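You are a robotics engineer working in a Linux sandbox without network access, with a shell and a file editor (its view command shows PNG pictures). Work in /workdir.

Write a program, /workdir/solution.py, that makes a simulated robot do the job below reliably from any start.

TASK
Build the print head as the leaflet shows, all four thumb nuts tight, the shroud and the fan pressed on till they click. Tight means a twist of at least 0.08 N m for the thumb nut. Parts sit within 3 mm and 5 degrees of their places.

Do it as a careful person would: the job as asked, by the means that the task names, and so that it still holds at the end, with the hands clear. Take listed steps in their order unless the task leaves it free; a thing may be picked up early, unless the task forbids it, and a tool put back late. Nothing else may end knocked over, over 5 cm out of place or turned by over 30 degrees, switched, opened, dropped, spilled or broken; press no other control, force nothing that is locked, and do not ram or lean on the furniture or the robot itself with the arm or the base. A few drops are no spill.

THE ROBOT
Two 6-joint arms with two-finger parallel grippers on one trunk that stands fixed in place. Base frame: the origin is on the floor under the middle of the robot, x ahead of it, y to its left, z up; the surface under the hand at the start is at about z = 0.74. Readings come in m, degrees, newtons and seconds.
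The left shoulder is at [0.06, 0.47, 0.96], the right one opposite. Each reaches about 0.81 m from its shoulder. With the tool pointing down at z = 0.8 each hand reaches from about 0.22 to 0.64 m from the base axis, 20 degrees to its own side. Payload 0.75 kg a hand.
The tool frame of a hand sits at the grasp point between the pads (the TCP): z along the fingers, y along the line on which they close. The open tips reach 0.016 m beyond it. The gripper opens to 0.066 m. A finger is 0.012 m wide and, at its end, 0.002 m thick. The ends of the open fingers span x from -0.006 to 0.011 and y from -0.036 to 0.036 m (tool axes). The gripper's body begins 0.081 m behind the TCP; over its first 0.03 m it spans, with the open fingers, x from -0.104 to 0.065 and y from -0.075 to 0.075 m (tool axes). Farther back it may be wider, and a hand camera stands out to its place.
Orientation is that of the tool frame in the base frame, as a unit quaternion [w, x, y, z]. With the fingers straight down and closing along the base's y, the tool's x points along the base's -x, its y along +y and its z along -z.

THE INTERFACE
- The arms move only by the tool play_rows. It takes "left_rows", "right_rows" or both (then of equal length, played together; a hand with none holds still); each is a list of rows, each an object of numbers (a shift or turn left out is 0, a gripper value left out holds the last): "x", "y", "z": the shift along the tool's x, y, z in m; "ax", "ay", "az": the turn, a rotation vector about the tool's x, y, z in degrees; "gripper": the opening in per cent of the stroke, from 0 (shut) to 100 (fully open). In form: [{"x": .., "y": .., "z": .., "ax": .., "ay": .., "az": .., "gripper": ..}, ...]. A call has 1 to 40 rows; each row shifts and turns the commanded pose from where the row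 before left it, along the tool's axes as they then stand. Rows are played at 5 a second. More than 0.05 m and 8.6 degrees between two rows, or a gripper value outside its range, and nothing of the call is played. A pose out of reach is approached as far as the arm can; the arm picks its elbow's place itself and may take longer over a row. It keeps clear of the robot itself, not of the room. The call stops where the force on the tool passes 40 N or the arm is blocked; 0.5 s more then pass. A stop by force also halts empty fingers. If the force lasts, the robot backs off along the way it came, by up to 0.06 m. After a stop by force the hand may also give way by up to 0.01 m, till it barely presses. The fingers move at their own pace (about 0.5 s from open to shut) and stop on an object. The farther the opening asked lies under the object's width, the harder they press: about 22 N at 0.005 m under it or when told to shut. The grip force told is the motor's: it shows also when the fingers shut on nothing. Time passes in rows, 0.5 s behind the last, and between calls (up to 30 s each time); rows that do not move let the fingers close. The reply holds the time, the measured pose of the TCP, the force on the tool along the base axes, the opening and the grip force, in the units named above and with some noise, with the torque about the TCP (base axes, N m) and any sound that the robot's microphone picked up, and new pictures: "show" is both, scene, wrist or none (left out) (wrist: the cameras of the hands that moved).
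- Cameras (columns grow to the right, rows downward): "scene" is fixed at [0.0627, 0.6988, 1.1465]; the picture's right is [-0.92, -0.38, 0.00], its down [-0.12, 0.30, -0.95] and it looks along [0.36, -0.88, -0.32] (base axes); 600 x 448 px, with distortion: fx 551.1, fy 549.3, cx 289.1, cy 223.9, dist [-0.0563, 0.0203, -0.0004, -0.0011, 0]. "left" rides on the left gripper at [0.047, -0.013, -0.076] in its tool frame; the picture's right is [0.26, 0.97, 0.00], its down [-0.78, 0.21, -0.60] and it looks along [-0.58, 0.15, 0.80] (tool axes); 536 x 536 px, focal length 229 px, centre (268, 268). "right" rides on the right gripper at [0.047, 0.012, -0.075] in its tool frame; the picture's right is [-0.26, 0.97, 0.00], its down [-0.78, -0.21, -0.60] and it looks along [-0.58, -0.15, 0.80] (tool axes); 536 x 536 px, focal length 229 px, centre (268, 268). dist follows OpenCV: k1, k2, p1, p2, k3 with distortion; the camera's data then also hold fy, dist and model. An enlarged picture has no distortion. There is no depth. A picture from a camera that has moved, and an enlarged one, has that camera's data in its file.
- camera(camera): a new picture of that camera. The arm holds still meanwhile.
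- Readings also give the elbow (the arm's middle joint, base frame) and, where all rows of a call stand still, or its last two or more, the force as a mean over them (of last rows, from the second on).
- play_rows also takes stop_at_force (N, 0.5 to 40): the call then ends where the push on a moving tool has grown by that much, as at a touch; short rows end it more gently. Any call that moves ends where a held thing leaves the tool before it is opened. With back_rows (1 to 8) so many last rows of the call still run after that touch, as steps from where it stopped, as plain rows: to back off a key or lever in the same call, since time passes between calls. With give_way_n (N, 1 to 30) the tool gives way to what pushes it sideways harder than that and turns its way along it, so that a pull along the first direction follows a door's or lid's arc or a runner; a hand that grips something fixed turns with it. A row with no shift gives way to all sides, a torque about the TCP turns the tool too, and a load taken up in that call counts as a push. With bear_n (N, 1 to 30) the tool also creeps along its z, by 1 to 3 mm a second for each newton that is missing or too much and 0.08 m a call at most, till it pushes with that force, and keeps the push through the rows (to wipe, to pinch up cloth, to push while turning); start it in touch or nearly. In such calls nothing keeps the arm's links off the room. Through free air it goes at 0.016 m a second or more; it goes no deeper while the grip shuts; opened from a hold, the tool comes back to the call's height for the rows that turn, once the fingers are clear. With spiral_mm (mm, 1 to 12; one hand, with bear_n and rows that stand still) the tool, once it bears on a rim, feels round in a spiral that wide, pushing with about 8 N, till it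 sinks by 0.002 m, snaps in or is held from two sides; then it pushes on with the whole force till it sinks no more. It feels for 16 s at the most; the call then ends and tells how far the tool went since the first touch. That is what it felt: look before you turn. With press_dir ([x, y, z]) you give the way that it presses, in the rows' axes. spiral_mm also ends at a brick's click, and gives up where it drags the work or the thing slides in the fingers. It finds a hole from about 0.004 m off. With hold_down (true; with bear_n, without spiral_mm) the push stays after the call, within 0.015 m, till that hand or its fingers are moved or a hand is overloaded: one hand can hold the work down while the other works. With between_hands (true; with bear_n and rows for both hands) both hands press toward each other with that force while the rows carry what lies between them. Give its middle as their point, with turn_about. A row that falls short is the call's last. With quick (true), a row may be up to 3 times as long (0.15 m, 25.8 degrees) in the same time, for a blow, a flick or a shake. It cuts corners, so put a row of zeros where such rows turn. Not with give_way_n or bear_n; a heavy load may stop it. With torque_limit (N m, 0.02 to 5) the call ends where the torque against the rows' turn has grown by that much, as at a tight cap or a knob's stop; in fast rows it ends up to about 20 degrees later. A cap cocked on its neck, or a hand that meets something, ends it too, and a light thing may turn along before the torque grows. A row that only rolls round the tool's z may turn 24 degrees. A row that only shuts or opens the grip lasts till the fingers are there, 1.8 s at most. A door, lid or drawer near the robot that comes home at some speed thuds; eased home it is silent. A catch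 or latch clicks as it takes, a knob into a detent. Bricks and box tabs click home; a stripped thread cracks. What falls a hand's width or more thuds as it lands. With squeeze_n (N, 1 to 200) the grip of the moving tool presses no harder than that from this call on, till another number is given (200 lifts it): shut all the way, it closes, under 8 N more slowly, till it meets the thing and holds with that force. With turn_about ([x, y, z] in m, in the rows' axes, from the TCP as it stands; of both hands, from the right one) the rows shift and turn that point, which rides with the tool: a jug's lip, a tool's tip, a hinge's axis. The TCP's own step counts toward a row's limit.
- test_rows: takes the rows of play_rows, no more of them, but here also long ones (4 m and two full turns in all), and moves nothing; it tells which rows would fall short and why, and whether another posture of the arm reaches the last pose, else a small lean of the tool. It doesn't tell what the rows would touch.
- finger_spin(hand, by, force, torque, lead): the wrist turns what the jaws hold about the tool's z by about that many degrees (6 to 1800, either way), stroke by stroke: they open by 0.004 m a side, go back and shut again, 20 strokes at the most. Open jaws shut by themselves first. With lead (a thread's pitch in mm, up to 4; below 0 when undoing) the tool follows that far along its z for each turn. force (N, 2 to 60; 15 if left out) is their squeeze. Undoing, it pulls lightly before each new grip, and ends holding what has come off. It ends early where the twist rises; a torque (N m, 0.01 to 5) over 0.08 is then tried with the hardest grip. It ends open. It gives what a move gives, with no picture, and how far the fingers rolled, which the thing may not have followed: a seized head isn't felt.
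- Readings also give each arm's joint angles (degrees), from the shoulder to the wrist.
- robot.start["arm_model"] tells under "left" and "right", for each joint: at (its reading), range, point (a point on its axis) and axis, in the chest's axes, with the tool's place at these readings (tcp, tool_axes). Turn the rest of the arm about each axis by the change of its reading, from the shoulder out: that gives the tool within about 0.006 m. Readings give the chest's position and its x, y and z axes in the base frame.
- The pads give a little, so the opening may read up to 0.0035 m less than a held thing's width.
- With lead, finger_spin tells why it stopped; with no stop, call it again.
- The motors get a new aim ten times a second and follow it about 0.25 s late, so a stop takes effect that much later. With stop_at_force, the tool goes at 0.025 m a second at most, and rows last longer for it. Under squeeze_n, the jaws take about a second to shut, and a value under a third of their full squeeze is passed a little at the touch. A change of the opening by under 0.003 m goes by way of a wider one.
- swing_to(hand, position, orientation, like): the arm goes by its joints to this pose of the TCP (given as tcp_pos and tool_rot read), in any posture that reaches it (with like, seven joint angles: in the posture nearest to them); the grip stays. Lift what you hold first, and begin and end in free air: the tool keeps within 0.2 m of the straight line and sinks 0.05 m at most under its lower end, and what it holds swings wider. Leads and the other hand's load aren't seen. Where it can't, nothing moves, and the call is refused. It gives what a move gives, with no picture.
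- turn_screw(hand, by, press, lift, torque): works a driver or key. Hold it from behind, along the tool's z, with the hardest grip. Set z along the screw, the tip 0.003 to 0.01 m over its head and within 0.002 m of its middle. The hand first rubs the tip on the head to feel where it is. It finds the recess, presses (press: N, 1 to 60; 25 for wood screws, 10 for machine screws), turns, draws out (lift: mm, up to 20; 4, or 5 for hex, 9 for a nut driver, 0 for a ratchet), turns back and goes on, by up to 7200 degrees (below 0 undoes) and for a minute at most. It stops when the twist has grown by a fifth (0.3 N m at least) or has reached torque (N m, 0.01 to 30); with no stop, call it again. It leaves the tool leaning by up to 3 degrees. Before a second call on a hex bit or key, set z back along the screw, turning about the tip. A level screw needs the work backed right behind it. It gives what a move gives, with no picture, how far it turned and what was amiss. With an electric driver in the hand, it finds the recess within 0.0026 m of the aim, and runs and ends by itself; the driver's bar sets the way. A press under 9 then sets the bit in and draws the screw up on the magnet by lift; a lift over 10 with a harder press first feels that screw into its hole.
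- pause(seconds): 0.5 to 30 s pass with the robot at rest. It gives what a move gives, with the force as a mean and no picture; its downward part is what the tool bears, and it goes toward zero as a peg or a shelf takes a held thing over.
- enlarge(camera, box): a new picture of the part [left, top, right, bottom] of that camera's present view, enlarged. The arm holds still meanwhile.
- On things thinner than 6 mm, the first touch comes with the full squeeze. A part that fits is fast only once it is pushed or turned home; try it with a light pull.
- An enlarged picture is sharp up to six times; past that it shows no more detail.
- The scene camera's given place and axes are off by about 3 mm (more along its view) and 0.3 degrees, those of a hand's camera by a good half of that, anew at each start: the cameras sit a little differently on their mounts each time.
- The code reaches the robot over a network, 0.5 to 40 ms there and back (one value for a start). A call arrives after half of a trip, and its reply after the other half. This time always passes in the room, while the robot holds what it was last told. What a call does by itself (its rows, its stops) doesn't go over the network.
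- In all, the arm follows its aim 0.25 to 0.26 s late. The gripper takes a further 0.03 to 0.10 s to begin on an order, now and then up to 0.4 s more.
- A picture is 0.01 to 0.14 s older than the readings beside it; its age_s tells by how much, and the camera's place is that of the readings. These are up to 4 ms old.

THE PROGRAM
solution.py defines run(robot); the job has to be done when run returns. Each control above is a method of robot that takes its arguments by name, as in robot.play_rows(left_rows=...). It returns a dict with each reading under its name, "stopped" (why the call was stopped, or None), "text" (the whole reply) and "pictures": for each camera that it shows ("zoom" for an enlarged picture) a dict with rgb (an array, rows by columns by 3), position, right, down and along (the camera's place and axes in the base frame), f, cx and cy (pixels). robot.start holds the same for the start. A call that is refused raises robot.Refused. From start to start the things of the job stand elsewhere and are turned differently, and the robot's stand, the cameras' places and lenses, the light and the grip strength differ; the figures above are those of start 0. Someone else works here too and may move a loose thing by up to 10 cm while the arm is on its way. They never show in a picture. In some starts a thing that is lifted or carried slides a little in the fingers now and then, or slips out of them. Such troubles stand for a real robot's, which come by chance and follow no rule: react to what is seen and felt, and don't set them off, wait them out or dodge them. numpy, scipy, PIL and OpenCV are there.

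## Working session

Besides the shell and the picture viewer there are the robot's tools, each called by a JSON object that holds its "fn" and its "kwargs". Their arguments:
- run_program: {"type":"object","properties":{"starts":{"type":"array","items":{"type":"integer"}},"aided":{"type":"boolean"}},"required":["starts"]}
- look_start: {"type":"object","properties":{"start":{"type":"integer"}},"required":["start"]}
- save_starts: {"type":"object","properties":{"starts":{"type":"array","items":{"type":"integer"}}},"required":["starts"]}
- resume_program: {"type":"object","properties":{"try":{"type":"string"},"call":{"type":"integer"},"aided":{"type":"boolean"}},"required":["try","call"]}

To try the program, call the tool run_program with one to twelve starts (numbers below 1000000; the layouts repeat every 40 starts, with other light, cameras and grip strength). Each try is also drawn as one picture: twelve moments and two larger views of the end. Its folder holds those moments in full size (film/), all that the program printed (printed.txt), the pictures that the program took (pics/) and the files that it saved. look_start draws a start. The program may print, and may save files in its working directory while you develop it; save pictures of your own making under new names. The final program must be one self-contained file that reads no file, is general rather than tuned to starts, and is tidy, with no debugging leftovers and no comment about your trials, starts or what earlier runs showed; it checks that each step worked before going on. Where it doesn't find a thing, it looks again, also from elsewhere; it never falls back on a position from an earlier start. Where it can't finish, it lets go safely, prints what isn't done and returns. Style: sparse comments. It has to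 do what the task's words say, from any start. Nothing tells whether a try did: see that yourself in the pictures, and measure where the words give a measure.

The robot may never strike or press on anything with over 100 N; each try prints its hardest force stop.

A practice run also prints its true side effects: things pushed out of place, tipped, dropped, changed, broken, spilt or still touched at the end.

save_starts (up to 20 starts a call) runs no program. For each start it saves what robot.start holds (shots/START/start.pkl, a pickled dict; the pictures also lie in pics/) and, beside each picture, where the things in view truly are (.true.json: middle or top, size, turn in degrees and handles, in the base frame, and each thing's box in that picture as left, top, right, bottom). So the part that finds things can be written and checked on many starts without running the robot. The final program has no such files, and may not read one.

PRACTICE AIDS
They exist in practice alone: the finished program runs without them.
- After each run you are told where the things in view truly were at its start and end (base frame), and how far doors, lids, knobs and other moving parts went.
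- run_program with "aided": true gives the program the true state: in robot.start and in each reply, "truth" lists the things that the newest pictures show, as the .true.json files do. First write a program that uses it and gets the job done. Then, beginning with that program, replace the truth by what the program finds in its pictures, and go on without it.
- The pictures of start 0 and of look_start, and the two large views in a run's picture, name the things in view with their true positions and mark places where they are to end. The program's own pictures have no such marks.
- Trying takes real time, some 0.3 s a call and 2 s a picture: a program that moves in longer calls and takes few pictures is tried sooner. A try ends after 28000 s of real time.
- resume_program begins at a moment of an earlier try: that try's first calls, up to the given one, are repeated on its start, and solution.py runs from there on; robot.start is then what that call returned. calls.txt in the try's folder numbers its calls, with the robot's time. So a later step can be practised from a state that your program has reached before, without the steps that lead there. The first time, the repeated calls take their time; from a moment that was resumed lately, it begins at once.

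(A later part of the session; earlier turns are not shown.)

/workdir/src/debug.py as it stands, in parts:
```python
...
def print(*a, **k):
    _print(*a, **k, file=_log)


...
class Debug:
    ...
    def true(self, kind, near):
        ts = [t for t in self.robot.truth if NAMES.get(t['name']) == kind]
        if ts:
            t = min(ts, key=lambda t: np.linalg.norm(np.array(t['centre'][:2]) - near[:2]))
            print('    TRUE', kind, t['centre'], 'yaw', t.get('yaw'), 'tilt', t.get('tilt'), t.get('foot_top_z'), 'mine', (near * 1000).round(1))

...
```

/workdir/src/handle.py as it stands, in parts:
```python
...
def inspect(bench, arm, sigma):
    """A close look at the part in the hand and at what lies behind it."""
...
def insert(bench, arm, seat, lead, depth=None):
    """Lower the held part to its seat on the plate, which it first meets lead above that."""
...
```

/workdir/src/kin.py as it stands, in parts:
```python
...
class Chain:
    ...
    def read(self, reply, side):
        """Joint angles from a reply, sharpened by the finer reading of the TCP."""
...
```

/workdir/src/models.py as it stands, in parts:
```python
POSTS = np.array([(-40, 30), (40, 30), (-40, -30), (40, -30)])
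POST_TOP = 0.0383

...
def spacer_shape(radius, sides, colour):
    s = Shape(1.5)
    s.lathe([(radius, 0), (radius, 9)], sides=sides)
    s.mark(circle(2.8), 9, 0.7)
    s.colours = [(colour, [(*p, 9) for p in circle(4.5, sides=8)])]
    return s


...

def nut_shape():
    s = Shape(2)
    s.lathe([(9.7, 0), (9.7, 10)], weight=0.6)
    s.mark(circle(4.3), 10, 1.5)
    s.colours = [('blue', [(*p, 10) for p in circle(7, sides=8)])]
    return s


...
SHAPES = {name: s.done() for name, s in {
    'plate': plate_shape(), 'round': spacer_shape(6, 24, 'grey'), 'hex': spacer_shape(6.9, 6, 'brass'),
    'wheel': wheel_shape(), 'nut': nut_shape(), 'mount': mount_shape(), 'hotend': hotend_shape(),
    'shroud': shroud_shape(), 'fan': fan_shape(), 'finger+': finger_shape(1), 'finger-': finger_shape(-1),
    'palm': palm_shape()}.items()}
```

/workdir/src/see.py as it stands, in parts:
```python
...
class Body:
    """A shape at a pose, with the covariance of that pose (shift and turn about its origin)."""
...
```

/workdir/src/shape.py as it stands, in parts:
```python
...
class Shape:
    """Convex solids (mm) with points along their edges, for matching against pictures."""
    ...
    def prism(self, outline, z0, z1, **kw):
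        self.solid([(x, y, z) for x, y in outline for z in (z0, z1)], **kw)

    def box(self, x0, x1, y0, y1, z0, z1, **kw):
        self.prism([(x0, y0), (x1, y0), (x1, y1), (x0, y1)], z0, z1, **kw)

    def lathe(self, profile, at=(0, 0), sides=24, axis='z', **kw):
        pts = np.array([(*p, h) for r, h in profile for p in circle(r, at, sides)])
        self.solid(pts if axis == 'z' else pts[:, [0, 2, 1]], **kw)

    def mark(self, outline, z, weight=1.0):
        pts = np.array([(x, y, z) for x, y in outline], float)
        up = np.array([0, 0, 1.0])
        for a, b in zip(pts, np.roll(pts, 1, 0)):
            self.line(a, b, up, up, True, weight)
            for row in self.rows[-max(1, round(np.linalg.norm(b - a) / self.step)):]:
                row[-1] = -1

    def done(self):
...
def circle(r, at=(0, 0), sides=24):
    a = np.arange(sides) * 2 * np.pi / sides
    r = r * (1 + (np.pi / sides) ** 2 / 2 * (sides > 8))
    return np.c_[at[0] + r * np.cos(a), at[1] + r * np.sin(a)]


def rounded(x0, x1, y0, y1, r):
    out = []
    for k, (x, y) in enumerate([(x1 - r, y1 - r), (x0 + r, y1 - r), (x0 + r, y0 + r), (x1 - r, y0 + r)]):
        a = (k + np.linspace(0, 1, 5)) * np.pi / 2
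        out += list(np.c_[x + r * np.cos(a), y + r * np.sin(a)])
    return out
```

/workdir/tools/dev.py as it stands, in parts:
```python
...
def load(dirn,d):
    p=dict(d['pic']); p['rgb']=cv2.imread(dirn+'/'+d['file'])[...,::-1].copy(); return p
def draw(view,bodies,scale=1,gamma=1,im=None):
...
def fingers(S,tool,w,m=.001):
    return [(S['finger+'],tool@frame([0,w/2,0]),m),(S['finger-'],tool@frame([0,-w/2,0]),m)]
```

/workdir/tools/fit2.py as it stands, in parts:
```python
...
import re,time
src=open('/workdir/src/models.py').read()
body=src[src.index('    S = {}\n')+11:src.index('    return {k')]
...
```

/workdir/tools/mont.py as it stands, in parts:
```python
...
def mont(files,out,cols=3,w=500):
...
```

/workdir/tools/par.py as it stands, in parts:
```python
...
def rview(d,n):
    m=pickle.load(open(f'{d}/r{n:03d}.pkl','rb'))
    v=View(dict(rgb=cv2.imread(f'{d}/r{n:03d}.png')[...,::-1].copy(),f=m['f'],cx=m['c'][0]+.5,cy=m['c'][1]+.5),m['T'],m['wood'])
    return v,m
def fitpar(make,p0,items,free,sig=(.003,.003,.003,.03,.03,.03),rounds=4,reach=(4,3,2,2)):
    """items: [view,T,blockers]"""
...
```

View /workdir/start0/pics/000_scene.png

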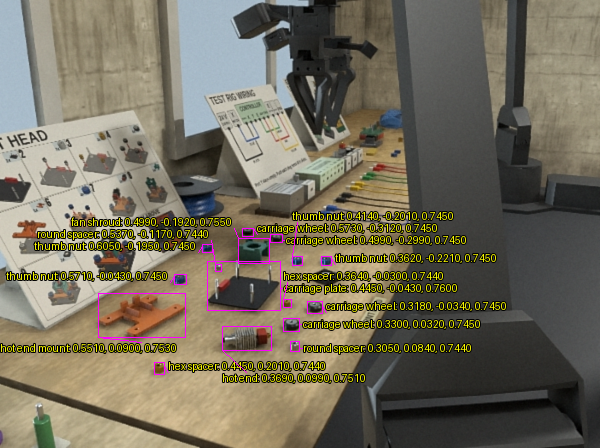

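```bash
cd /workdir && python3 -c "
import json
d=json.load(open('shots/0/pics/000_scene.true.json'))
for t in d['things']: print(t)
print([k for k in d if k!='things'])
" | cut -c1-400; cat tools/par_plate.py; ls runs/008_start0 | head -20; cat runs/008_start0/log.txt 2>/dev/null | head -80; cat runs/008_start0/printed.txt | head -150 | cut -c1-220
```

```text
{'name': 'carriage plate', 'centre': [0.445, -0.043, 0.76], 'size': [0.108, 0.088, 0.04], 'yaw': -86.0, 'tilt': 0, 'foot_top_z': [0.74, 0.78], 'box': [207, 261, 280, 310]}
{'name': 'round spacer', 'centre': [0.537, -0.117, 0.744], 'size': [0.012, 0.012, 0.009], 'yaw': 172.0, 'tilt': 0, 'foot_top_z': [0.74, 0.749], 'box': [215, 264, 221, 271]}
{'name': 'carriage wheel', 'centre': [0.318, -0.034, 0.745], 'size': [0.024, 0.024, 0.01], 'yaw': -101.0, 'tilt': 0, 'foot_top_z': [0.74, 0.75], 'box': [307, 301, 322, 313]}
{'name': 'round spacer', 'centre': [0.305, 0.084, 0.744], 'size': [0.012, 0.012, 0.009], 'yaw': -10.0, 'tilt': 0, 'foot_top_z': [0.74, 0.749], 'box': [290, 341, 299, 351]}
{'name': 'carriage wheel', 'centre': [0.33, 0.032, 0.745], 'size': [0.024, 0.024, 0.01], 'yaw': 40.0, 'tilt': 0, 'foot_top_z': [0.74, 0.75], 'box': [283, 318, 299, 331]}
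{'name': 'hex spacer', 'centre': [0.445, 0.201, 0.744], 'size': [0.014, 0.012, 0.009], 'yaw': -169.0, 'tilt': 0, 'foot_top_z': [0.74, 0.749], 'box': [154, 362, 164, 374]}
{'name': 'carriage wheel', 'centre': [0.573, -0.312, 0.745], 'size': [0.024, 0.024, 0.01], 'yaw': 93.0, 'tilt': 0, 'foot_top_z': [0.74, 0.75], 'box': [242, 228, 253, 236]}
{'name': 'hex spacer', 'centre': [0.364, -0.03, 0.744], 'size': [0.014, 0.012, 0.009], 'yaw': -70.0, 'tilt': 0, 'foot_top_z': [0.74, 0.749], 'box': [283, 299, 291, 307]}
{'name': 'carriage wheel', 'centre': [0.499, -0.299, 0.745], 'size': [0.024, 0.024, 0.01], 'yaw': 24.0, 'tilt': 0, 'foot_top_z': [0.74, 0.75], 'box': [270, 234, 282, 242]}
{'name': 'hot end mount', 'centre': [0.551, 0.09, 0.753], 'size': [0.104, 0.08, 0.026], 'yaw': -101.0, 'tilt': 0, 'foot_top_z': [0.74, 0.765], 'box': [98, 293, 185, 337]}
{'name': 'hot end', 'centre': [0.369, 0.099, 0.751], 'size': [0.022, 0.068, 0.022], 'yaw': -56.0, 'tilt': 0, 'foot_top_z': [0.74, 0.762], 'box': [222, 326, 271, 350]}
{'name': 'thumb nut', 'centre': [0.571, -0.043, 0.745], 'size': [0.02, 0.02, 0.01], 'yaw': 142.0, 'tilt': 0, 'foot_top_z': [0.74, 0.75], 'box': [174, 274, 186, 284]}
{'name': 'thumb nut', 'centre': [0.605, -0.195, 0.745], 'size': [0.02, 0.02, 0.01], 'yaw': 30.0, 'tilt': 0, 'foot_top_z': [0.74, 0.75], 'box': [202, 244, 212, 252]}
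{'name': 'thumb nut', 'centre': [0.362, -0.221, 0.745], 'size': [0.02, 0.02, 0.01], 'yaw': 172.0, 'tilt': 0, 'foot_top_z': [0.74, 0.75], 'box': [321, 256, 331, 265]}
{'name': 'thumb nut', 'centre': [0.414, -0.201, 0.745], 'size': [0.02, 0.02, 0.01], 'yaw': -3.0, 'tilt': 0, 'foot_top_z': [0.74, 0.75], 'box': [292, 256, 302, 265]}
{'name': 'fan shroud', 'centre': [0.499, -0.192, 0.755], 'size': [0.046, 0.046, 0.031], 'yaw': 91.0, 'tilt': 0, 'foot_top_z': [0.74, 0.771], 'box': [238, 238, 269, 263]}
['time_s']
import sys; sys.path.insert(0,'/workdir/tools')
from par import *
def make(z0=3,top=41,cone=1.5,r=1.4,rx=16,ry0=34.5,ry1=43,rz=14.7,px=40,py=30,hx=54,hy=44,cr=5.8,rp=2.5):
    s=Shape(2.5)
    s.prism(rounded(-hx,hx,-hy,hy,cr),z0,6,inner=.3)
    s.box(-rx,rx,ry0,ry1,6,rz)
    for at in POSTS/[40,30]*[px,py]: s.lathe([(rp,6),(rp,top-cone),(r,top)],at,12,inner=0); s.mark(circle(r,at,8),top,.5)
    return s
items=[]
d='/workdir/runs/008_start0'
for n in (2,3,4,5,6,7,8,10,11,13,14,15):
    v,m=rview(d,n); t=[t for t in m['truth'] if t['name']=='carriage plate']
    c,y=((.445,-.043),-86) if n<9 else ((.428,-.099),-86)
    T=frame([*c,.74-.002],rot([0,0,np.radians(y)])); H=v.T@inv(m['eye'])
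    bl=fingers(SHAPES,H,m['width'])
    b=locate(v,make().done(),T,spread([.003]*3+[.02]*3),bl); print(n,round(b.score,2),gap(b.T,T)*1000)
    items.append([v,b.T,bl])
import inspect
p0={k:x.default for k,x in inspect.signature(make).parameters.items()}
p=fitpar(make,p0,items,['z0','top','rx','ry0','ry1','rz','px','py','hy','cr','rp'],rounds=6)
s=make(**p).done()
mont([draw(v,[Body(s,T,np.eye(6),bl)],2,.6)[100:900,100:900] for v,T,bl in [items[i] for i in (3,4,5,9)]],'view/a.png',2,800)
calls.txt
film
film.png
pics
printed.txt
r001.pkl
r001.png
r002.pkl
r002.png
r003.pkl
r003.png
r004.pkl
r004.png
r005.pkl
r005.png
r006.pkl
r006.png
r007.pkl
r007.png
r008.pkl
['stopped', 'text', 'taken', 'truth', 'pictures'] [ 0.24  0.48  0.52 -0.01 -0.07 -0.02]
   pic 1 (call 3, 4 s) plate 0.71/271 s1 [-8.3, -6.3, -1.0]; mount 0.85/400 s2 [2.5, -0.1, 2.6]; hotend 0.63/247 s1 [-1.0, 1.4, 0.1]; nut 0.84/70 s1 [1.0, -0.4, -3.1]; nut 0.69/70 s0 [1.1, -1.3, -2.3] +3/3
['stopped', 'text', '1.42 times; it has an f, cx and cy of its own', 'truth', 'pictures'] [ 0.14  0.98  0.42 -0.06 -0.02 -0.09]
['stopped', 'text', 'taken', 'truth', 'pictures'] [-0.03 -0.01 -0.2   0.09 -0.09 -0.07]
   pic 2 (call 6, 5 s) plate 0.65/136 s1 [1.5, 0.3, 1.1]; mount 0.85/400 s2 [-2.0, 0.3, 2.2]; hotend 0.67/242 s1 [-0.1, -0.4, -0.9]; wheel 0.91/102 s0 [-0.7, -0.5, 0.3]; wheel 0.90/102 s0 [-0.3, -0.4, -0.9] +3/3
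['stopped', 'text', '1.42 times; it has an f, cx and cy of its own', 'truth', 'pictures'] [ 0.27 -0.71 -0.4   0.04 -0.15  0.05]
['stopped', 'text', 'taken', 'truth', 'pictures'] [ 1.77  0.59 -0.05 -0.06 -0.09  0.01]
   pic 3 (call 9, 8 s) plate 0.77/295 s3 [-2.7, -1.4, -0.1]; mount 0.87/400 s2 [-0.6, 0.1, 1.5]; shroud 0.69/255 s3 [0.9, -0.6, -2.4]; hotend 0.64/231 s2 [0.7, 0.6, -0.0]; fan 0.81/219 s2 [-3.1, -1.4, -1.3] +9/9
['stopped', 'text', '1.42 times; it has an f, cx and cy of its own', 'truth', 'pictures'] [ 1.87  0.89 -0.15  0.   -0.12 -0.13]
fingers left [0.95, 0.94, 0.91] [[-1.7, 0.3, -0.1], [-1.7, 0.3, -0.1], [-1.6, 0.3, -0.2]]
left [-0.19  0.16 -0.35  0.85 -0.37  2.83] [ 0.81 -0.08 -1.78] [ 1.65 -0.31  0.14  0.02  0.01 -0.03]
   pic 4 (call 13, 14 s) plate 0.79/392 s1 [0.9, -4.1, -2.1]; mount 0.79/400 s1 [0.0, -0.2, 1.0]; shroud 0.73/128 s3 [-0.5, -2.3, 0.4]; fan 0.87/202 s1 [0.9, -0.3, -2.4]; nut 0.83/70 s3 [2.7, -0.3, -2.3] +5/5
   pic 5 (call 16, 16 s) plate 0.75/342 s1 [-0.8, 0.7, 0.2]; mount 0.84/266 s0 [0.1, -0.2, 0.3]; hotend 0.65/160 s10 [0.7, -0.6, -2.6]; fan 0.92/218 s2 [-0.8, 0.3, 0.1]; wheel 0.94/102 s1 [0.1, 0.4, -0.8] +8/8
   pic 6 (call 19, 19 s) plate 0.76/317 s5 [3.2, -0.8, 0.5]; shroud 0.72/125 s3 [0.3, -0.8, 0.6]; hotend 0.72/220 s7 [0.4, -0.1, -2.3]; fan 0.93/176 s1 [0.5, -0.3, 0.3]; wheel 0.95/102 s0 [0.2, -0.3, 0.2] +7/7
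fingers right [0.96, 0.9, 0.84] [[1.9, -1.3, 1.6], [1.9, -1.3, 1.6], [1.9, -1.3, 1.7]]
right [-0.21 -0.18  0.22  2.36 -0.59  0.7 ] [0.33 1.42 2.36] [-1.91  1.31 -1.62 -0.02 -0.02  0.03]
== plate right 0 [ 0.04 -0.03  0.03]
   pic 7 (call 22, 21 s) plate 0.82/202 s9 [0.2, 2.3, 3.1]; mount 0.75/338 s4 [0.0, 1.5, 0.6]; shroud 0.69/181 s1 [-0.0, -0.4, -0.5]; wheel 0.86/102 s2 [0.5, -0.1, -0.4]; wheel 0.90/31 s2 [0.2, -0.1, -0.4] +2/2
   pic 8 (call 24, 22 s) plate 0.79/183 s3 [0.1, -0.3, 1.0]; mount 0.70/321 s1 [-0.0, 0.3, 0.0]; shroud 0.71/87 s2 [-0.2, 0.1, -0.5]; wheel 0.81/35 s1 [0.2, -0.0, -0.1]; hex 0.73/93 s2 [0.1, 0.5, -1.1] +0/0
    settle [ 0.35  0.35  3.57  0.04 -0.13  0.21]
    settle [ 0.15  0.99  4.22  0.21 -0.12  0.18]
    settle [ 0.8   0.26  3.98  0.17 -0.07  0.12]
    TRUE plate [0.445, -0.043, 0.761] yaw -87.0 tilt 0 [0.74, 0.781] mine [445.4 -42.6 740. ]
    closed 0.0037 [ 0.58 -0.35  3.22  0.1  -0.04  0.12]
    grip 0.92/57 s1 [-46.22   6.49  22.51] moved [-0.09 -0.69 -0.18  0.7  -0.08  0.3 ] w 0.0037
   pic 9 (call 32, 29 s)  +0/0
    down [ 1.12 -0.77 -1.35 -0.17  0.1   0.01] [-0.6  0.   3.7]
   pic 10 (call 36, 32 s) plate 0.83/148 s2 [-0.7, 0.2, 1.2]; mount 0.59/16 s0 [-0.4, 0.4, 0.1]; shroud 0.70/70 s0 [0.0, 0.1, -0.2]; fan 0.89/175 s1 [0.2, 0.4, 0.4]; wheel 0.89/88 s1 [0.4, -0.1, -0.1] +3/3
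    TRUE plate [0.428, -0.099, 0.76] yaw -86.0 tilt 0 [0.74, 0.78] mine [428.6 -99.1 740. ]
== round [ 0.54 -0.12] right cost 7.8 tilt 20 plan 1.1 s
   pic 11 (call 38, 35 s) plate 0.64/97 s3 [-0.7, 0.6, 1.5]; shroud 0.63/93 s2 [0.2, -0.6, 0.5]; nut 0.91/70 s1 [0.8, 0.2, -1.1]; round 0.73/71 s2 [1.5, -0.4, -1.7] +0/0
   pic 12 (call 40, 36 s) plate 0.78/58 s1 [-0.0, 0.2, 0.7]; shroud 0.56/67 s0 [-0.1, 0.0, -0.2]; nut 0.90/69 s2 [0.8, -0.2, -1.0]; round 0.69/71 s2 [0.8, 0.1, -1.3] +0/0
    settle [ 0.09  0.12 -0.2  -0.14  0.22  0.1 ]
    TRUE round [0.537, -0.117, 0.744] yaw 172.0 tilt 0 [0.74, 0.749] mine [ 536.8 -118.1  740. ]
    closed 0.0109 [ 0.27  0.4   0.7  -0.02  0.08  0.12]
   pic 13 (call 45, 40 s) plate 0.81/189 s5 [-0.2, -0.8, 1.8]; !mount 0.42/125 s1 [-0.4, 0.4, 0.5]; hotend 0.81/50 s12 [0.7, -0.3, -2.1]; wheel 0.89/38 s3 [0.4, -0.2, -0.4]; nut 0.87/33 s1 [0.3, 0.6, -0.7] +1/1
    grip 0.55/54 s2 [ 5.75  0.36 19.17] moved [ 0.35  0.36  0.65 -0.21  0.3   0.26] w 0.0109
   pic 14 (call 46, 40 s) plate 0.86/27 s2 [0.2, 0.1, 0.2] +0/0
   pic 15 (call 48, 41 s) plate 0.78/186 s1 [-0.3, -0.3, 0.2]; mount 0.46/134 s4 [-0.1, 0.5, 0.8]; hotend 0.50/40 s5 [0.1, -0.1, -0.8]; wheel 0.76/30 s4 [0.3, -0.2, -0.4]; nut 0.77/25 s1 [-0.1, 0.0, -0.3] +1/1
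    settle [-0.47 -1.41 -5.88  0.02  0.01 -0.31]
    settle [-1.67 -1.9  -2.18 -0.26  0.39  0.02]
    settle [-0.44 -0.62  0.22 -0.12  0.3   0.04]
    settle [-0.02 -0.54  0.61 -0.13  0.21  0.06]
    TRUE round [0.456, -0.056, 0.786] yaw -161.0 tilt 1 [0.782, 0.791] mine [455.1 -56.1 780.7]
    TRUE plate [0.428, -0.099, 0.76] yaw -86.0 tilt 0 [0.74, 0.78] mine [428.1 -98.7 740. ]
    in [-3.93 -4.17 -6.46 -0.74  0.73  0.26] [-7.8 -7.6  5.4]
   pic 16 (call 54, 46 s) !plate 0.47/179 s57 [-1.3, -1.4, -2.0]; !mount 0.41/135 s2 [-0.3, 0.5, 0.5]; hotend 0.88/41 s2 [-0.3, -0.4, -0.4]; hex 0.63/93 s1 [-0.3, 0.7, -0.8] +0/0
    settle [-0.88 -0.16  2.96  0.21  0.28 -0.26]
    settle [ 0.8   1.23  3.16  0.37 -0.01  0.08]
    settle [ 2.04  1.24  2.96  0.34 -0.43  0.19]
    settle [ 1.35  1.25  2.42  0.41 -0.19 -0.12]
    settle [ 1.04  0.91  1.92  0.32 -0.2   0.05]
    settle [ 0.15  0.35  1.03  0.32  0.06 -0.08]
    TRUE round [0.455, -0.057, 0.786] yaw -162.0 tilt 14 [0.78, 0.793] mine [454.9 -57.  780.3]
    TRUE plate [0.425, -0.103, 0.76] yaw -86.0 tilt 0 [0.74, 0.78] mine [428.1 -98.7 740. ]
    in [-1.8  -1.83 -5.51 -0.59  0.58  0.31] [-0.2  0.2  8.3]
   pic 17 (call 62, 51 s) !plate 0.23/177 s8 [-0.6, -0.5, -0.5]; !mount 0.31/138 s1 [-0.3, 0.5, 0.2]; hotend 0.86/39 s1 [0.2, 0.2, 0.2]; wheel 0.79/16 s0 [-0.0, 0.1, 0.1]; hex 0.66/93 s3 [-0.1, 0.8, -0.6] +0/0
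    settle [ 0.43  0.89  4.36  0.38  0.04 -0.28]
    settle [ 1.01  0.87  4.16  0.39 -0.22 -0.01]
    settle [ 0.99  0.72  3.89  0.33 -0.25  0.05]
    settle [ 1.47  1.24  4.09  0.46 -0.4   0.07]
    settle [ 1.54  1.1   4.3   0.34 -0.41  0.19]
    settle [ 1.55  0.35  3.58  0.21 -0.48  0.21]
    TRUE round [0.453, -0.058, 0.784] yaw -165.0 tilt 27 [0.776, 0.792] mine [453.1 -57.5 777.9]
    TRUE plate [0.424, -0.105, 0.76] yaw -86.0 tilt 0 [0.74, 0.78] mine [428.1 -98.7 740. ]
    in [-0.79 -1.77 -3.92 -0.38  0.45  0.35] [-2.5 -2.2  4.5]
    home [ 0.76  0.28 -3.31  0.24  0.11 -0.26] [-7.2 -7.6  8.1]
   pic 18 (call 73, 60 s) !plate 0.24/260 s2 [1.2, -0.1, 0.1]; mount 0.72/335 s9 [-0.5, 1.2, 1.1]; wheel 0.79/18 s1 [0.1, -0.2, -0.3]; hex 0.65/93 s2 [-0.2, 0.5, -1.0] +0/0
    TRUE round [0.455, -0.058, 0.75] yaw -160.0 tilt 0 [0.746, 0.755] mine [455.1 -56.7 743. ]
    TRUE plate [0.421, -0.107, 0.76] yaw -86.0 tilt 0 [0.74, 0.78] mine [428.1 -98.8 740. ]
== round [0.31 0.08] right cost 7.3 tilt 10 plan 0.8 s
   pic 19 (call 75, 63 s) hotend 0.63/104 s2 [-1.3, -0.7, -0.8]; wheel 0.86/28 s1 [0.5, 0.5, -0.7]; wheel 0.83/102 s2 [0.0, 0.3, -0.3]; hex 0.73/93 s2 [2.3, 1.2, -2.2]; hex 0.74/64 s0 [0.3, -0.1, -0.4] +1/1
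   pic 20 (call 77, 65 s) hotend 0.73/90 s1 [0.2, -0.4, -0.1]; wheel 0.80/102 s1 [0.4, 0.3, 0.0]; hex 0.69/93 s3 [2.3, 1.2, -1.8]; round 0.78/72 s1 [0.4, -0.0, -0.9] +0/0
    settle [ 1.35 -1.62  0.05 -0.22  0.    0.11]
    settle [ 0.49 -1.58  0.26 -0.21  0.26 -0.03]
    settle [-0.42 -1.17  0.1  -0.11  0.46 -0.04]
    TRUE round [0.304, 0.084, 0.744] yaw -10.0 tilt 0 [0.74, 0.749] mine [304.7  83.3 740. ]
    closed 0.0109 [-0.22 -0.64  0.37 -0.11  0.48 -0.12]
   pic 21 (call 84, 74 s) !plate 0.30/228 s47 [-3.9, -6.0, 5.2]; shroud 0.70/40 s0 [0.9, -0.0, -0.1]; fan 0.85/79 s0 [-0.2, 0.5, 0.4]; wheel 0.83/58 s2 [0.1, -2.1, 0.0]; nut 0.87/69 s2 [1.3, -0.2, -0.1] +2/2
    grip 0.61/51 s1 [ 5.73  0.27 18.6 ] moved [ 0.45  0.23  0.38 -0.07  0.65  0.09] w 0.0109
   pic 22 (call 85, 74 s) !plate 0.08/49 s0 [-0.1, -0.1, 0.0] +0/0
   pic 23 (call 87, 75 s) !plate 0.21/180 s1 [1.1, 0.0, 0.2]; shroud 0.70/35 s0 [0.2, 0.2, -0.2]; fan 0.79/53 s2 [0.3, -0.5, -0.2]; wheel 0.87/71 s1 [0.4, -0.8, 0.1]; nut 0.90/51 s0 [0.3, 0.0, -0.4] +2/2
    settle [-0.56 -0.89 -5.54 -0.63  0.51  0.25]
    settle [ 0.15  1.65  0.43  0.28  0.16 -0.01]
    settle [-0.27  1.03  1.67  0.26  0.09  0.03]
    settle [ 0.76 -0.69  1.11  0.18  0.11 -0.02]
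    settle [ 0.67 -0.78  0.82  0.19  0.12 -0.01]
    settle [ 0.96 -0.59  0.75  0.24  0.06 -0.  ]
    TRUE round [0.46, -0.136, 0.786] yaw -100.0 tilt 1 [0.781, 0.79] mine [ 460.2 -135.8  780.6]
    TRUE plate [0.421, -0.107, 0.76] yaw -86.0 tilt 0 [0.74, 0.78] mine [428.1 -98.7 740. ]
    in [ 0.08  0.04 -0.29 -0.19  0.14 -0.03] [-0.1  1.   5.2]
    home [-3.47 -1.33 -2.67 -0.23  0.48 -0.14] [ 0.1 -0.9  7.1]
   pic 24 (call 98, 84 s) !plate 0.17/226 s2 [-1.9, -0.9, -0.1]; shroud 0.76/136 s1 [0.4, -0.0, -0.2]; wheel 0.89/92 s1 [1.1, -2.0, -0.7]; nut 0.73/21 s2 [0.1, 0.3, 0.4]; nut 0.90/60 s2 [-0.5, -0.1, 0.2] +1/1
    TRUE round [0.47, -0.14, 0.746] yaw -95.0 tilt 90 [0.74, 0.752] mine [ 461.  -136.3  743. ]
    TRUE plate [0.417, -0.112, 0.76] yaw -94.0 tilt 0 [0.74, 0.78] mine [428.1 -98.7 740. ]
== hex [ 0.36 -0.03] right cost 6.1 tilt 0 plan 1.0 s
   pic 25 (call 100, 90 s) !plate 0.11/238 s0 [0.1, 1.0, 0.3]; mount 0.76/39 s0 [-0.2, 0.7, 0.2]; hotend 0.69/188 s3 [0.2, -0.3, -1.4]; wheel 0.90/71 s1 [-0.3, 0.2, 0.3]; wheel 0.86/89 s0 [-0.1, -0.1, -0.0] +1/1
   pic 26 (call 102, 92 s) !plate 0.14/170 s10 [-3.0, -3.9, -0.4]; hotend 0.71/146 s1 [0.5, 0.1, -0.1]; wheel 0.90/25 s0 [-0.1, 0.1, 0.1]; wheel 0.92/101 s1 [0.0, -0.1, 0.4]; hex 0.71/93 s1 [0.0, 0.5, -1.5] +0/0
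    settle [-0.74 -0.91 -1.2  -0.09  0.46 -0.12]
    settle [ 0.74  1.48  2.36  0.05  0.13 -0.02]
    settle [ 1.27  1.59  1.95  0.15 -0.02 -0.01]
    TRUE hex [0.363, -0.03, 0.745] yaw -70.0 tilt 0 [0.74, 0.749] mine [364.  -30.6 740. ]
    closed 0.0112 [ 1.03  0.64  1.32  0.01  0.18 -0.02]
   pic 27 (call 110, 98 s) !plate 0.16/232 s10 [-4.3, -1.9, -0.1]; mount 0.87/18 s1 [-0.1, 0.7, 0.6]; hotend 0.62/125 s1 [0.2, 0.0, -0.6]; fan 0.95/79 s1 [-0.5, -0.2, 0.7] +0/0
    grip 0.72/55 s2 [ 2.51 -0.14 17.45] moved [-0.72 -0.16  0.77  0.12 -1.39  0.29] w 0.0112
   pic 28 (call 111, 98 s) !plate 0.09/57 s11 [-3.4, -2.2, -0.1] +0/0
   pic 29 (call 113, 98 s) !plate 0.16/223 s10 [-4.3, -1.8, 0.1]; hotend 0.60/128 s0 [0.2, 0.0, -0.0]; fan 0.94/85 s1 [0.0, 0.3, -0.0] +0/0
    settle [ 1.15  0.38 -2.86 -0.12  0.16  0.12]
    settle [0.31 0.13 1.9  0.07 0.24 0.07]
    TRUE hex [0.395, -0.061, 0.785] yaw -70.0 tilt 2 [0.78, 0.79] mine [394.9 -61.2 779.4]
    TRUE plate [0.417, -0.112, 0.76] yaw -94.0 tilt 0 [0.74, 0.78] mine [428.1 -98.7 740. ]
    in [-0.53 -1.87 -6.09 -0.25  0.21  0.18] [-7.7 -9.5 11.4]
   pic 30 (call 117, 101 s) !plate 0.17/208 s11 [-4.3, -1.8, -0.1]; hotend 0.62/128 s1 [0.1, 0.0, -0.4]; fan 0.95/70 s1 [-0.1, -0.3, 0.1] +0/0
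    settle [ 0.19  0.26  4.15 -0.04 -0.    0.12]
    settle [ 1.03  1.85  3.18  0.43 -0.31  0.07]
    settle [ 0.51  1.83  2.79  0.43 -0.23  0.06]
    settle [ 0.36  1.41  2.03  0.41 -0.18  0.1 ]
    settle [ 0.02  0.69  1.92  0.25 -0.09  0.09]
    TRUE hex [0.395, -0.062, 0.785] yaw -70.0 tilt 2 [0.781, 0.79] mine [395.2 -61.7 779.4]
    TRUE plate [0.417, -0.113, 0.76] yaw -93.0 tilt 0 [0.74, 0.78] mine [428.1 -98.7 740. ]
    in [-0.28  0.36 -5.99 -0.02  0.16  0.13] [-3.4 -3.3 13.9]
   pic 31 (call 124, 106 s) !plate 0.12/210 s1 [-1.3, 0.6, -0.1]; hotend 0.63/129 s0 [0.0, 0.1, -0.1]; fan 0.95/73 s0 [0.0, -0.0, 0.1] +0/0
    settle [-0.05  0.25  3.98  0.04  0.3  -0.31]
    settle [ 0.66  0.26  2.57  0.18  0.02 -0.1 ]
    settle [ 0.53  0.24  2.39  0.18  0.05 -0.02]
    settle [ 0.53  0.24  2.3   0.18  0.05 -0.02]
    settle [ 0.43  0.24  2.11  0.18  0.06 -0.02]
    settle [ 0.23  0.13  1.91  0.16  0.1  -0.02]
    TRUE hex [0.395, -0.062, 0.785] yaw -70.0 tilt 2 [0.78, 0.79] mine [395.  -61.2 779.4]
    TRUE plate [0.417, -0.113, 0.76] yaw -93.0 tilt 0 [0.74, 0.78] mine [428.1 -98.7 740. ]
    in [ 0.28 -1.81 -6.17 -0.37  0.34 -0.07] [ 1.4  4.2 18.8]
    home [ 3.74  1.03  4.37  0.15 -0.25 -0.02] [-2.6 -0.6 10.3]
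   pic 32 (call 134, 114 s) !plate 0.25/316 s6 [-3.8, -2.0, 0.2]; hotend 0.70/224 s1 [-0.1, -0.2, -0.3]; fan 0.94/99 s0 [0.1, 0.0, 0.3] +0/0
    TRUE hex [0.391, -0.062, 0.744] yaw -70.0 tilt 0 [0.74, 0.749] mine [395.2 -61.1 743. ]
    TRUE plate [0.426, -0.126, 0.76] yaw -81.0 tilt 0 [0.74, 0.78] mine [428.1 -98.7 740. ]
NO PLAN hex
== wheel [ 0.5 -0.3] right cost 1.5 tilt 0 plan 1.2 s
   pic 33 (call 136, 120 s) shroud 0.77/50 s2 [1.6, 0.4, 0.5]; wheel 0.93/100 s0 [-0.4, -0.2, -0.2]; wheel 0.92/102 s0 [-0.4, -0.3, 0.2]; nut 0.79/30 s7 [-0.7, 0.0, 1.5] +0/0
   pic 34 (call 138, 121 s) wheel 0.91/98 s0 [-0.1, 0.3, -0.1]; wheel 0.90/102 s0 [-0.0, -0.0, -0.1] +0/0
    settle [ 1.19  2.6   3.28  0.39 -0.11  0.06]
    settle [ 1.58  1.36  2.36  0.07 -0.4   0.24]
    settle [ 1.38  1.35  2.17  0.07 -0.38  0.24]
    TRUE wheel [0.499, -0.299, 0.746] yaw 24.0 tilt 0 [0.74, 0.751] mine [ 499.  -298.6  740. ]
    closed 0.0231 [ 0.86  0.94  1.59  0.   -0.32  0.25]
   pic 35 (call 146, 128 s) !plate 0.22/338 s3 [-3.1, -1.0, 0.3]; mount 0.83/282 s3 [-0.8, 1.4, 1.5]; wheel 0.92/57 s1 [0.2, -0.7, -0.2] +0/0
    grip 0.80/94 s2 [ 1.97  0.   16.  ] moved [-0.34  0.02 -0.9   0.15 -0.64 -0.02] w 0.0231
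   pic 36 (call 147, 128 s) !plate 0.09/53 s0 [0.3, 0.2, 0.0] +0/0
   pic 37 (call 149, 129 s) !plate 0.22/292 s5 [-2.3, -1.2, -1.2]; mount 0.84/265 s1 [0.4, 0.1, 0.3]; wheel 0.88/21 s3 [0.3, -0.4, -0.6] +0/0
    settle [ 2.09  1.84  6.93  0.7  -0.83  0.16]
    settle [ 0.97  0.02  7.89  0.4  -0.32 -0.13]
```

```bash
cd /workdir && cat > tools/par_small.py <<'E'
import sys; sys.path.insert(0,'/workdir/tools')
from par import *
import inspect
d='/workdir/runs/008_start0'
def rnd(R=6,c=.5,h=9,b=3.3,b2=2.8):
    s=Shape(1.5); s.lathe([(R-c,0),(R,c),(R,h-c),(R-c,h)],inner=0)
    s.mark(circle(b),h,.7); s.mark(circle(R-c),h,.5); return s
def hx(R=6.93,h=9,b=3.0):
    s=Shape(1.5); s.lathe([(R,0),(R,h)],sides=6); s.mark(circle(b),h,.7); return s
def wh(R=12,r=9.9,c=2.2,h=10,d=8,b=3.1):
    s=Shape(2); s.lathe([(r,0),(R,c),(R,h-c),(r,h)],inner=0); s.mark(circle(d),h); s.mark(circle(b),h,.4); return s
ims=[]
for make,ns,free in ((rnd,(14,22),['c','b','h']),(hx,(28,),['b','h']),(wh,(36,),['r','c','d','b'])):
    items=[]
    for n in ns:
        v,m=rview(d,n); v.T=m['eye']; bl=fingers(SHAPES,np.eye(4),m['width'],.0006)
        items.append([v,m['held'][1],bl,(.002,.002,.002,.02,.02,.02)])
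    p0={k:x.default for k,x in inspect.signature(make).parameters.items()}
    p=fitpar(make,p0,items,free,rounds=4)
    s=make(**p).done()
    for v,T,bl,_ in items:
        print(T[:3,3]*1000); ims.append(draw(v,[Body(s,T,np.eye(6),bl)],1.5,.8))
mont(ims,'view/a.png',2,700)
E
python3 tools/par_small.py
```

```text
score 0.888 {'c': 0.48, 'b': 3.28, 'h': 9.03} sd [0.07 0.04 0.15]
score 0.893 {'c': 0.47, 'b': 3.28, 'h': 9.05} sd [0.07 0.04 0.15]
score 0.898 {'c': 0.46, 'b': 3.28, 'h': 9.07} sd [0.07 0.04 0.15]
score 0.901 {'c': 0.46, 'b': 3.29, 'h': 9.08} sd [0.07 0.04 0.15]
[ 4.81 -0.13 20.44]
[ 5.19 -0.01 18.95]
score 0.746 {'b': 3.01, 'h': 8.95} sd [0.04 0.37]
score 0.758 {'b': 3.01, 'h': 8.93} sd [0.03 0.37]
score 0.755 {'b': 3.01, 'h': 8.9} sd [0.04 0.37]
score 0.755 {'b': 3.01, 'h': 8.88} sd [0.03 0.37]
[ 2.18 -0.28 18.22]
score 0.801 {'r': 9.9, 'c': 2.02, 'd': 8.02, 'b': 3.18} sd [1.   0.18 0.05 0.1 ]
score 0.838 {'r': 9.9, 'c': 1.94, 'd': 8.03, 'b': 3.25} sd [1.   0.15 0.05 0.07]
score 0.858 {'r': 9.9, 'c': 1.9, 'd': 8.04, 'b': 3.28} sd [1.   0.14 0.05 0.04]
score 0.859 {'r': 9.9, 'c': 1.88, 'd': 8.05, 'b': 3.29} sd [1.   0.14 0.05 0.04]
[ 1.81 -0.07 16.52]
```

View /workdir/view/a.png

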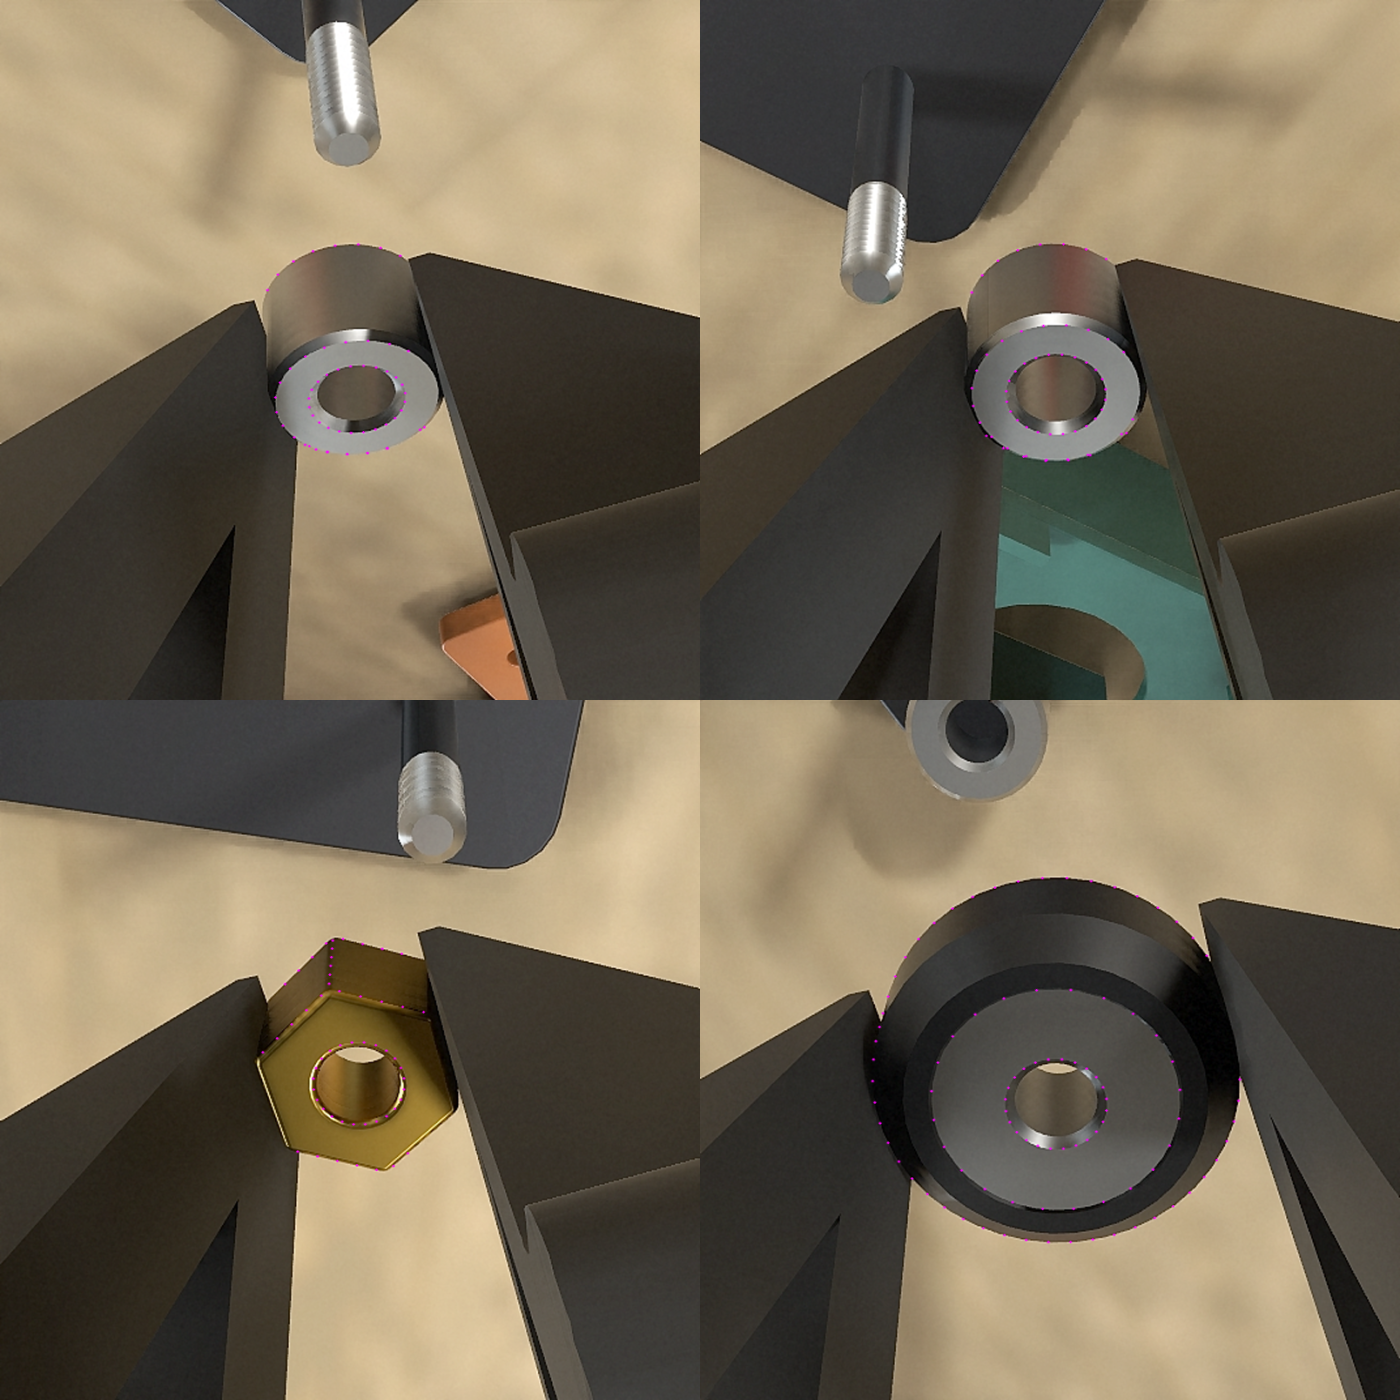

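```bash
cd /workdir && python3 - <<'E'
import re
p='src/models.py'; s=open(p).read()
a=s.index('POST_TOP = '); b=s.index('def nut_shape')
s=s[:a]+'''DECK, POST_TOP = 5.7, 40.8


def plate_shape():
    s = Shape(2.5)
    s.prism(rounded(-54, 54, -44, 44, 5.9), DECK - 1.8, DECK, inner=0.3)
    s.box(-16, 16, 34.3, 42.8, DECK, DECK + 8.9)
    for at in POSTS:
        s.lathe([(2.5, DECK), (2.5, POST_TOP - 1.5), (1.4, POST_TOP)], at, 12, inner=0)
        s.mark(circle(1.4, at, 8), POST_TOP, 0.4)
    s.colours = [('dark', [(x, y, DECK) for x in (-45, -20, 0, 20, 45) for y in (-35, -12, 12)]),
                 ('red', [(x, 39, DECK + 8.9) for x in (-10, 0, 10)])]
    return s


def round_shape():
    s = Shape(1.5)
    s.lathe([(5.5, 0), (6, 0.5), (6, 8.5)], inner=0)
    s.mark(circle(5.5), 9)
    s.mark(circle(3.3), 9, 0.8)
    s.mark(circle(2.8), 8.5, 0.4)
    s.colours = [('grey', [(*p, 9) for p in circle(4.4, sides=8)])]
    return s


def hex_shape():
    s = Shape(1.5)
    s.lathe([(6.9, 0), (6.9, 9)], sides=6)
    s.mark(circle(3), 9, 0.7)
    s.colours = [('brass', [(*p, 9) for p in circle(4.5, sides=8)])]
    return s


def wheel_shape():
    s = Shape(2)
    s.lathe([(9.9, 0), (12, 1.9), (12, 8.1), (9.9, 10)], inner=0)
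    s.mark(circle(8.05), 10)
    s.mark(circle(3.3), 10, 0.5)
    s.colours = [('dark', [(*p, 9.5) for p in circle(10.2, sides=8)]), ('grey', [(*p, 10) for p in circle(5.6, sides=8)])]
    return s


'''+s[b:]
s=s.replace("'round': spacer_shape(6, 24, 'grey'), 'hex': spacer_shape(6.9, 6, 'brass')","'round': round_shape(), 'hex': hex_shape()")
open(p,'w').write(s)
E
cat tools/an5.py | head -60; sed -n 1,60p tools/an3.py
```

```text
import sys; sys.path.insert(0,'/workdir/tools')
from dev import *
log=pickle.load(open('runs/011_start0/log.pkl','rb'))
p=lambda v:' '.join('%5.2f'%x for x in v)
prev=None
for tag,r,pic in log:
    g=cv2.cvtColor(pic['rgb'],cv2.COLOR_RGB2GRAY).astype(np.float32); C=camT(pic)
    if prev:
        mask=np.zeros(g.shape,np.uint8); mask[:200]=1
        _,W=cv2.findTransformECC(prev[0],g,np.eye(2,3,dtype=np.float32),cv2.MOTION_AFFINE,(3,50,1e-6),mask,3)
        sh=lambda u,v:(W@[u,v,1]-[u,v])
        D=inv(prev[1])@C
        print('%-3s'%tag,r['right_tcp_pos'],r['right_tool_rot'],r['right_joint angles'],r['right_elbow'],'cam',p(D[:3,3]*1000),p(np.degrees(rotvec(D[:3,:3]))),'img',p(sh(268,60)))
    prev=g,C
print(pic['right'],pic['position'])
import sys; sys.path.insert(0,'/workdir/tools')
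from dev import *
p=lambda v:' '.join('%5.2f'%x for x in v)
for s in (0,5):
    log=pickle.load(open(f'/workdir/runs/012_start{s}/log.pkl','rb'))
    st=pickle.load(open(f'/workdir/shots/{s}/start.pkl','rb'))
    for sd in ('right','left'):
        last={}; L=[];Tq=[];D=[];R=[];tags=[];W=[]
        for i,(side,tag,qs,q,r) in enumerate(log):
            c=Chain(st,side); T,pts,ax=c.links(q)
            tau=np.cross(ax,pts[4]-pts)[:3]@r.get('mean force',r['force'])
            d=np.degrees(q-last.get(side,q)); last[side]=q
            if side==sd and i>0: L.append(np.degrees(qs[-1]-q)); Tq.append(np.r_[tau,ax[3:]@r['ft_torque']]); D.append(d); R.append(np.linalg.norm((pts[4]-pts[1])[:2])); tags.append(tag)
        L,Tq,D,R=map(np.array,(L,Tq,D,R)); tags=np.array(tags)
        print('start',s,sd)
        for j in range(6):
            k=np.polyfit(Tq[:,j],L[:,j],1); print(' ',j,'deg/Nm',k,'res',np.std(np.polyval(k,Tq[:,j])-L[:,j]).round(2),'tau range',np.percentile(Tq[:,j],[3,25,75,97]))
        for j in (1,2):
            for tg in ('d14','u40'):
                m=tags==tg; print('   j',j,tg,' '.join('%.2f:%.2f'%x for x in zip(R[m],Tq[m,j])))
```

```bash
cd /workdir && python3 tools/an3.py; cat runs/012_start0/calls.txt | head -8 | cut -c1-300; cat runs/011_start0/log.txt | tail -30 | cut -c1-400
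```

```text
start 0 right
  0 deg/Nm [-0.46  0.  ] res 0.12 tau range [-0.31 -0.14  0.13  0.32]
  1 deg/Nm [-0.59 -0.75] res 0.4 tau range [-1.77 -1.53  2.02  2.85]
  2 deg/Nm [-0.22  0.47] res 0.47 tau range [-1.16 -1.01  0.81  1.39]
  3 deg/Nm [-0.94  0.41] res 0.27 tau range [-0.09 -0.06  0.05  0.09]
  4 deg/Nm [-0.66 -0.29] res 0.29 tau range [-0.28 -0.24  0.26  0.3 ]
  5 deg/Nm [-3.28 -0.1 ] res 0.27 tau range [-0.07 -0.02  0.02  0.05]
   j 1 d14 0.55:-1.68 0.42:-1.36 0.59:-1.75 0.55:-1.51 0.50:-1.66 0.58:-1.71
   j 1 u40 0.55:2.81 0.42:2.35 0.59:2.84 0.55:2.83 0.50:2.55 0.58:3.06
   j 2 d14 0.55:-1.14 0.42:-1.05 0.59:-1.05 0.55:-0.85 0.50:-0.94 0.58:-1.09
   j 2 u40 0.55:1.46 0.42:1.44 0.59:1.33 0.55:1.38 0.50:1.36 0.58:0.13
start 0 left
  0 deg/Nm [-0.2   0.02] res 0.13 tau range [-0.25 -0.06  0.15  0.26]
  1 deg/Nm [-0.66 -0.19] res 0.24 tau range [-1.62 -1.31  2.07  2.57]
  2 deg/Nm [-0.3   0.07] res 0.31 tau range [-1.36 -1.23  1.29  1.68]
  3 deg/Nm [ 1.21 -0.71] res 0.33 tau range [-0.06 -0.02  0.04  0.09]
  4 deg/Nm [-0.9  -0.01] res 0.19 tau range [-0.29 -0.27  0.27  0.3 ]
  5 deg/Nm [-1.19  0.34] res 0.3 tau range [-0.04 -0.02  0.02  0.06]
   j 1 d14 0.55:-1.59 0.42:-1.33
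   j 1 u40 0.55:2.58 0.42:2.12
   j 2 d14 0.55:-1.26 0.42:-1.14
   j 2 u40 0.55:1.62 0.42:1.65
start 5 right
  0 deg/Nm [-0.57  0.01] res 0.1 tau range [-0.28 -0.11  0.17  0.34]
  1 deg/Nm [-0.61 -0.37] res 0.27 tau range [-1.87 -1.61  2.41  3.09]
  2 deg/Nm [-0.28  0.09] res 0.37 tau range [-1.23 -1.06  1.06  1.54]
  3 deg/Nm [-2.06 -0.13] res 0.43 tau range [-0.09 -0.05  0.03  0.07]
  4 deg/Nm [-0.86 -0.1 ] res 0.29 tau range [-0.26 -0.22  0.25  0.28]
  5 deg/Nm [0.58 0.05] res 0.35 tau range [-0.05 -0.02  0.03  0.07]
   j 1 d14 0.55:-1.79 0.42:-1.36 0.59:-1.54 0.55:-1.79 0.50:-1.63 0.58:-1.89
   j 1 u40 0.55:2.68 0.42:2.40 0.58:3.11 0.55:2.97 0.50:2.69 0.58:2.91
   j 2 d14 0.55:-1.26 0.42:-0.75 0.59:-0.88 0.55:-1.24 0.50:-0.75 0.58:-1.15
   j 2 u40 0.55:1.39 0.42:1.46 0.58:1.40 0.55:1.53 0.50:1.58 0.58:1.52
start 5 left
  0 deg/Nm [-0.54 -0.02] res 0.12 tau range [-0.25 -0.13  0.12  0.27]
  1 deg/Nm [-0.63 -0.29] res 0.21 tau range [-1.51 -1.4   1.85  2.81]
  2 deg/Nm [-0.28  0.08] res 0.24 tau range [-1.32 -1.18  1.32  1.65]
  3 deg/Nm [-0.14 -0.3 ] res 0.28 tau range [-0.07 -0.05  0.06  0.09]
  4 deg/Nm [-0.81 -0.04] res 0.22 tau range [-0.3  -0.27  0.27  0.3 ]
  5 deg/Nm [-1.45  0.23] res 0.21 tau range [-0.06 -0.02  0.    0.06]
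   j 1 d14 0.55:-1.45 0.42:-1.44
   j 1 u40 0.55:2.86 0.42:2.35
   j 2 d14 0.55:-1.20 0.42:-0.92
   j 2 u40 0.55:1.62 0.42:1.62
1 3.0 s play_rows
2 5.5 s play_rows
3 6.8 s play_rows
4 7.9 s play_rows
5 9.2 s play_rows
6 10.3 s play_rows
7 11.4 s play_rows
8 12.6 s play_rows
clock: 30.5
left_tcp_pos: [0.3307, 0.3996, 0.9465]
left_tool_rot: [0.012, 0.124, 0.992, 0.004]
left_force: [2.5, -0.5, -0.6]
left_ft_torque: [-0.02, 0.06, 0.01]
left_grip_width: 0.066
left_gripper_force: 0.1
left_joint angles: [15.0, -11.2, 0.0, 124.7, -0.7, 65.2, 1.0]
left_elbow: [0.0601, 0.47, 1.2658]
right_tcp_pos: [0.4557, -0.1541, 0.8125]
right_tool_rot: [-0.003, -0.294, 0.956, 0.002]
right_force: [-5.6, -4.2, 0.4]
right_ft_torque: [0.05, -0.16, 0.09]
right_grip_width: 0.066
right_gripper_force: 0.0
right_joint angles: [38.4, 40.6, 0.0, 76.5, 0.4, 63.2, 4.0]
right_elbow: [0.2478, -0.321, 1.1489]
right joints allow a turn about the tool's z of: [170.0, -180.0]
chest position: [0.0, 0.0001, 0.9601]
chest axes: [[1.0, 0.0, 0.0], [0.0, 1.0, 0.0], [0.0, 0.0, 1.0]]
```

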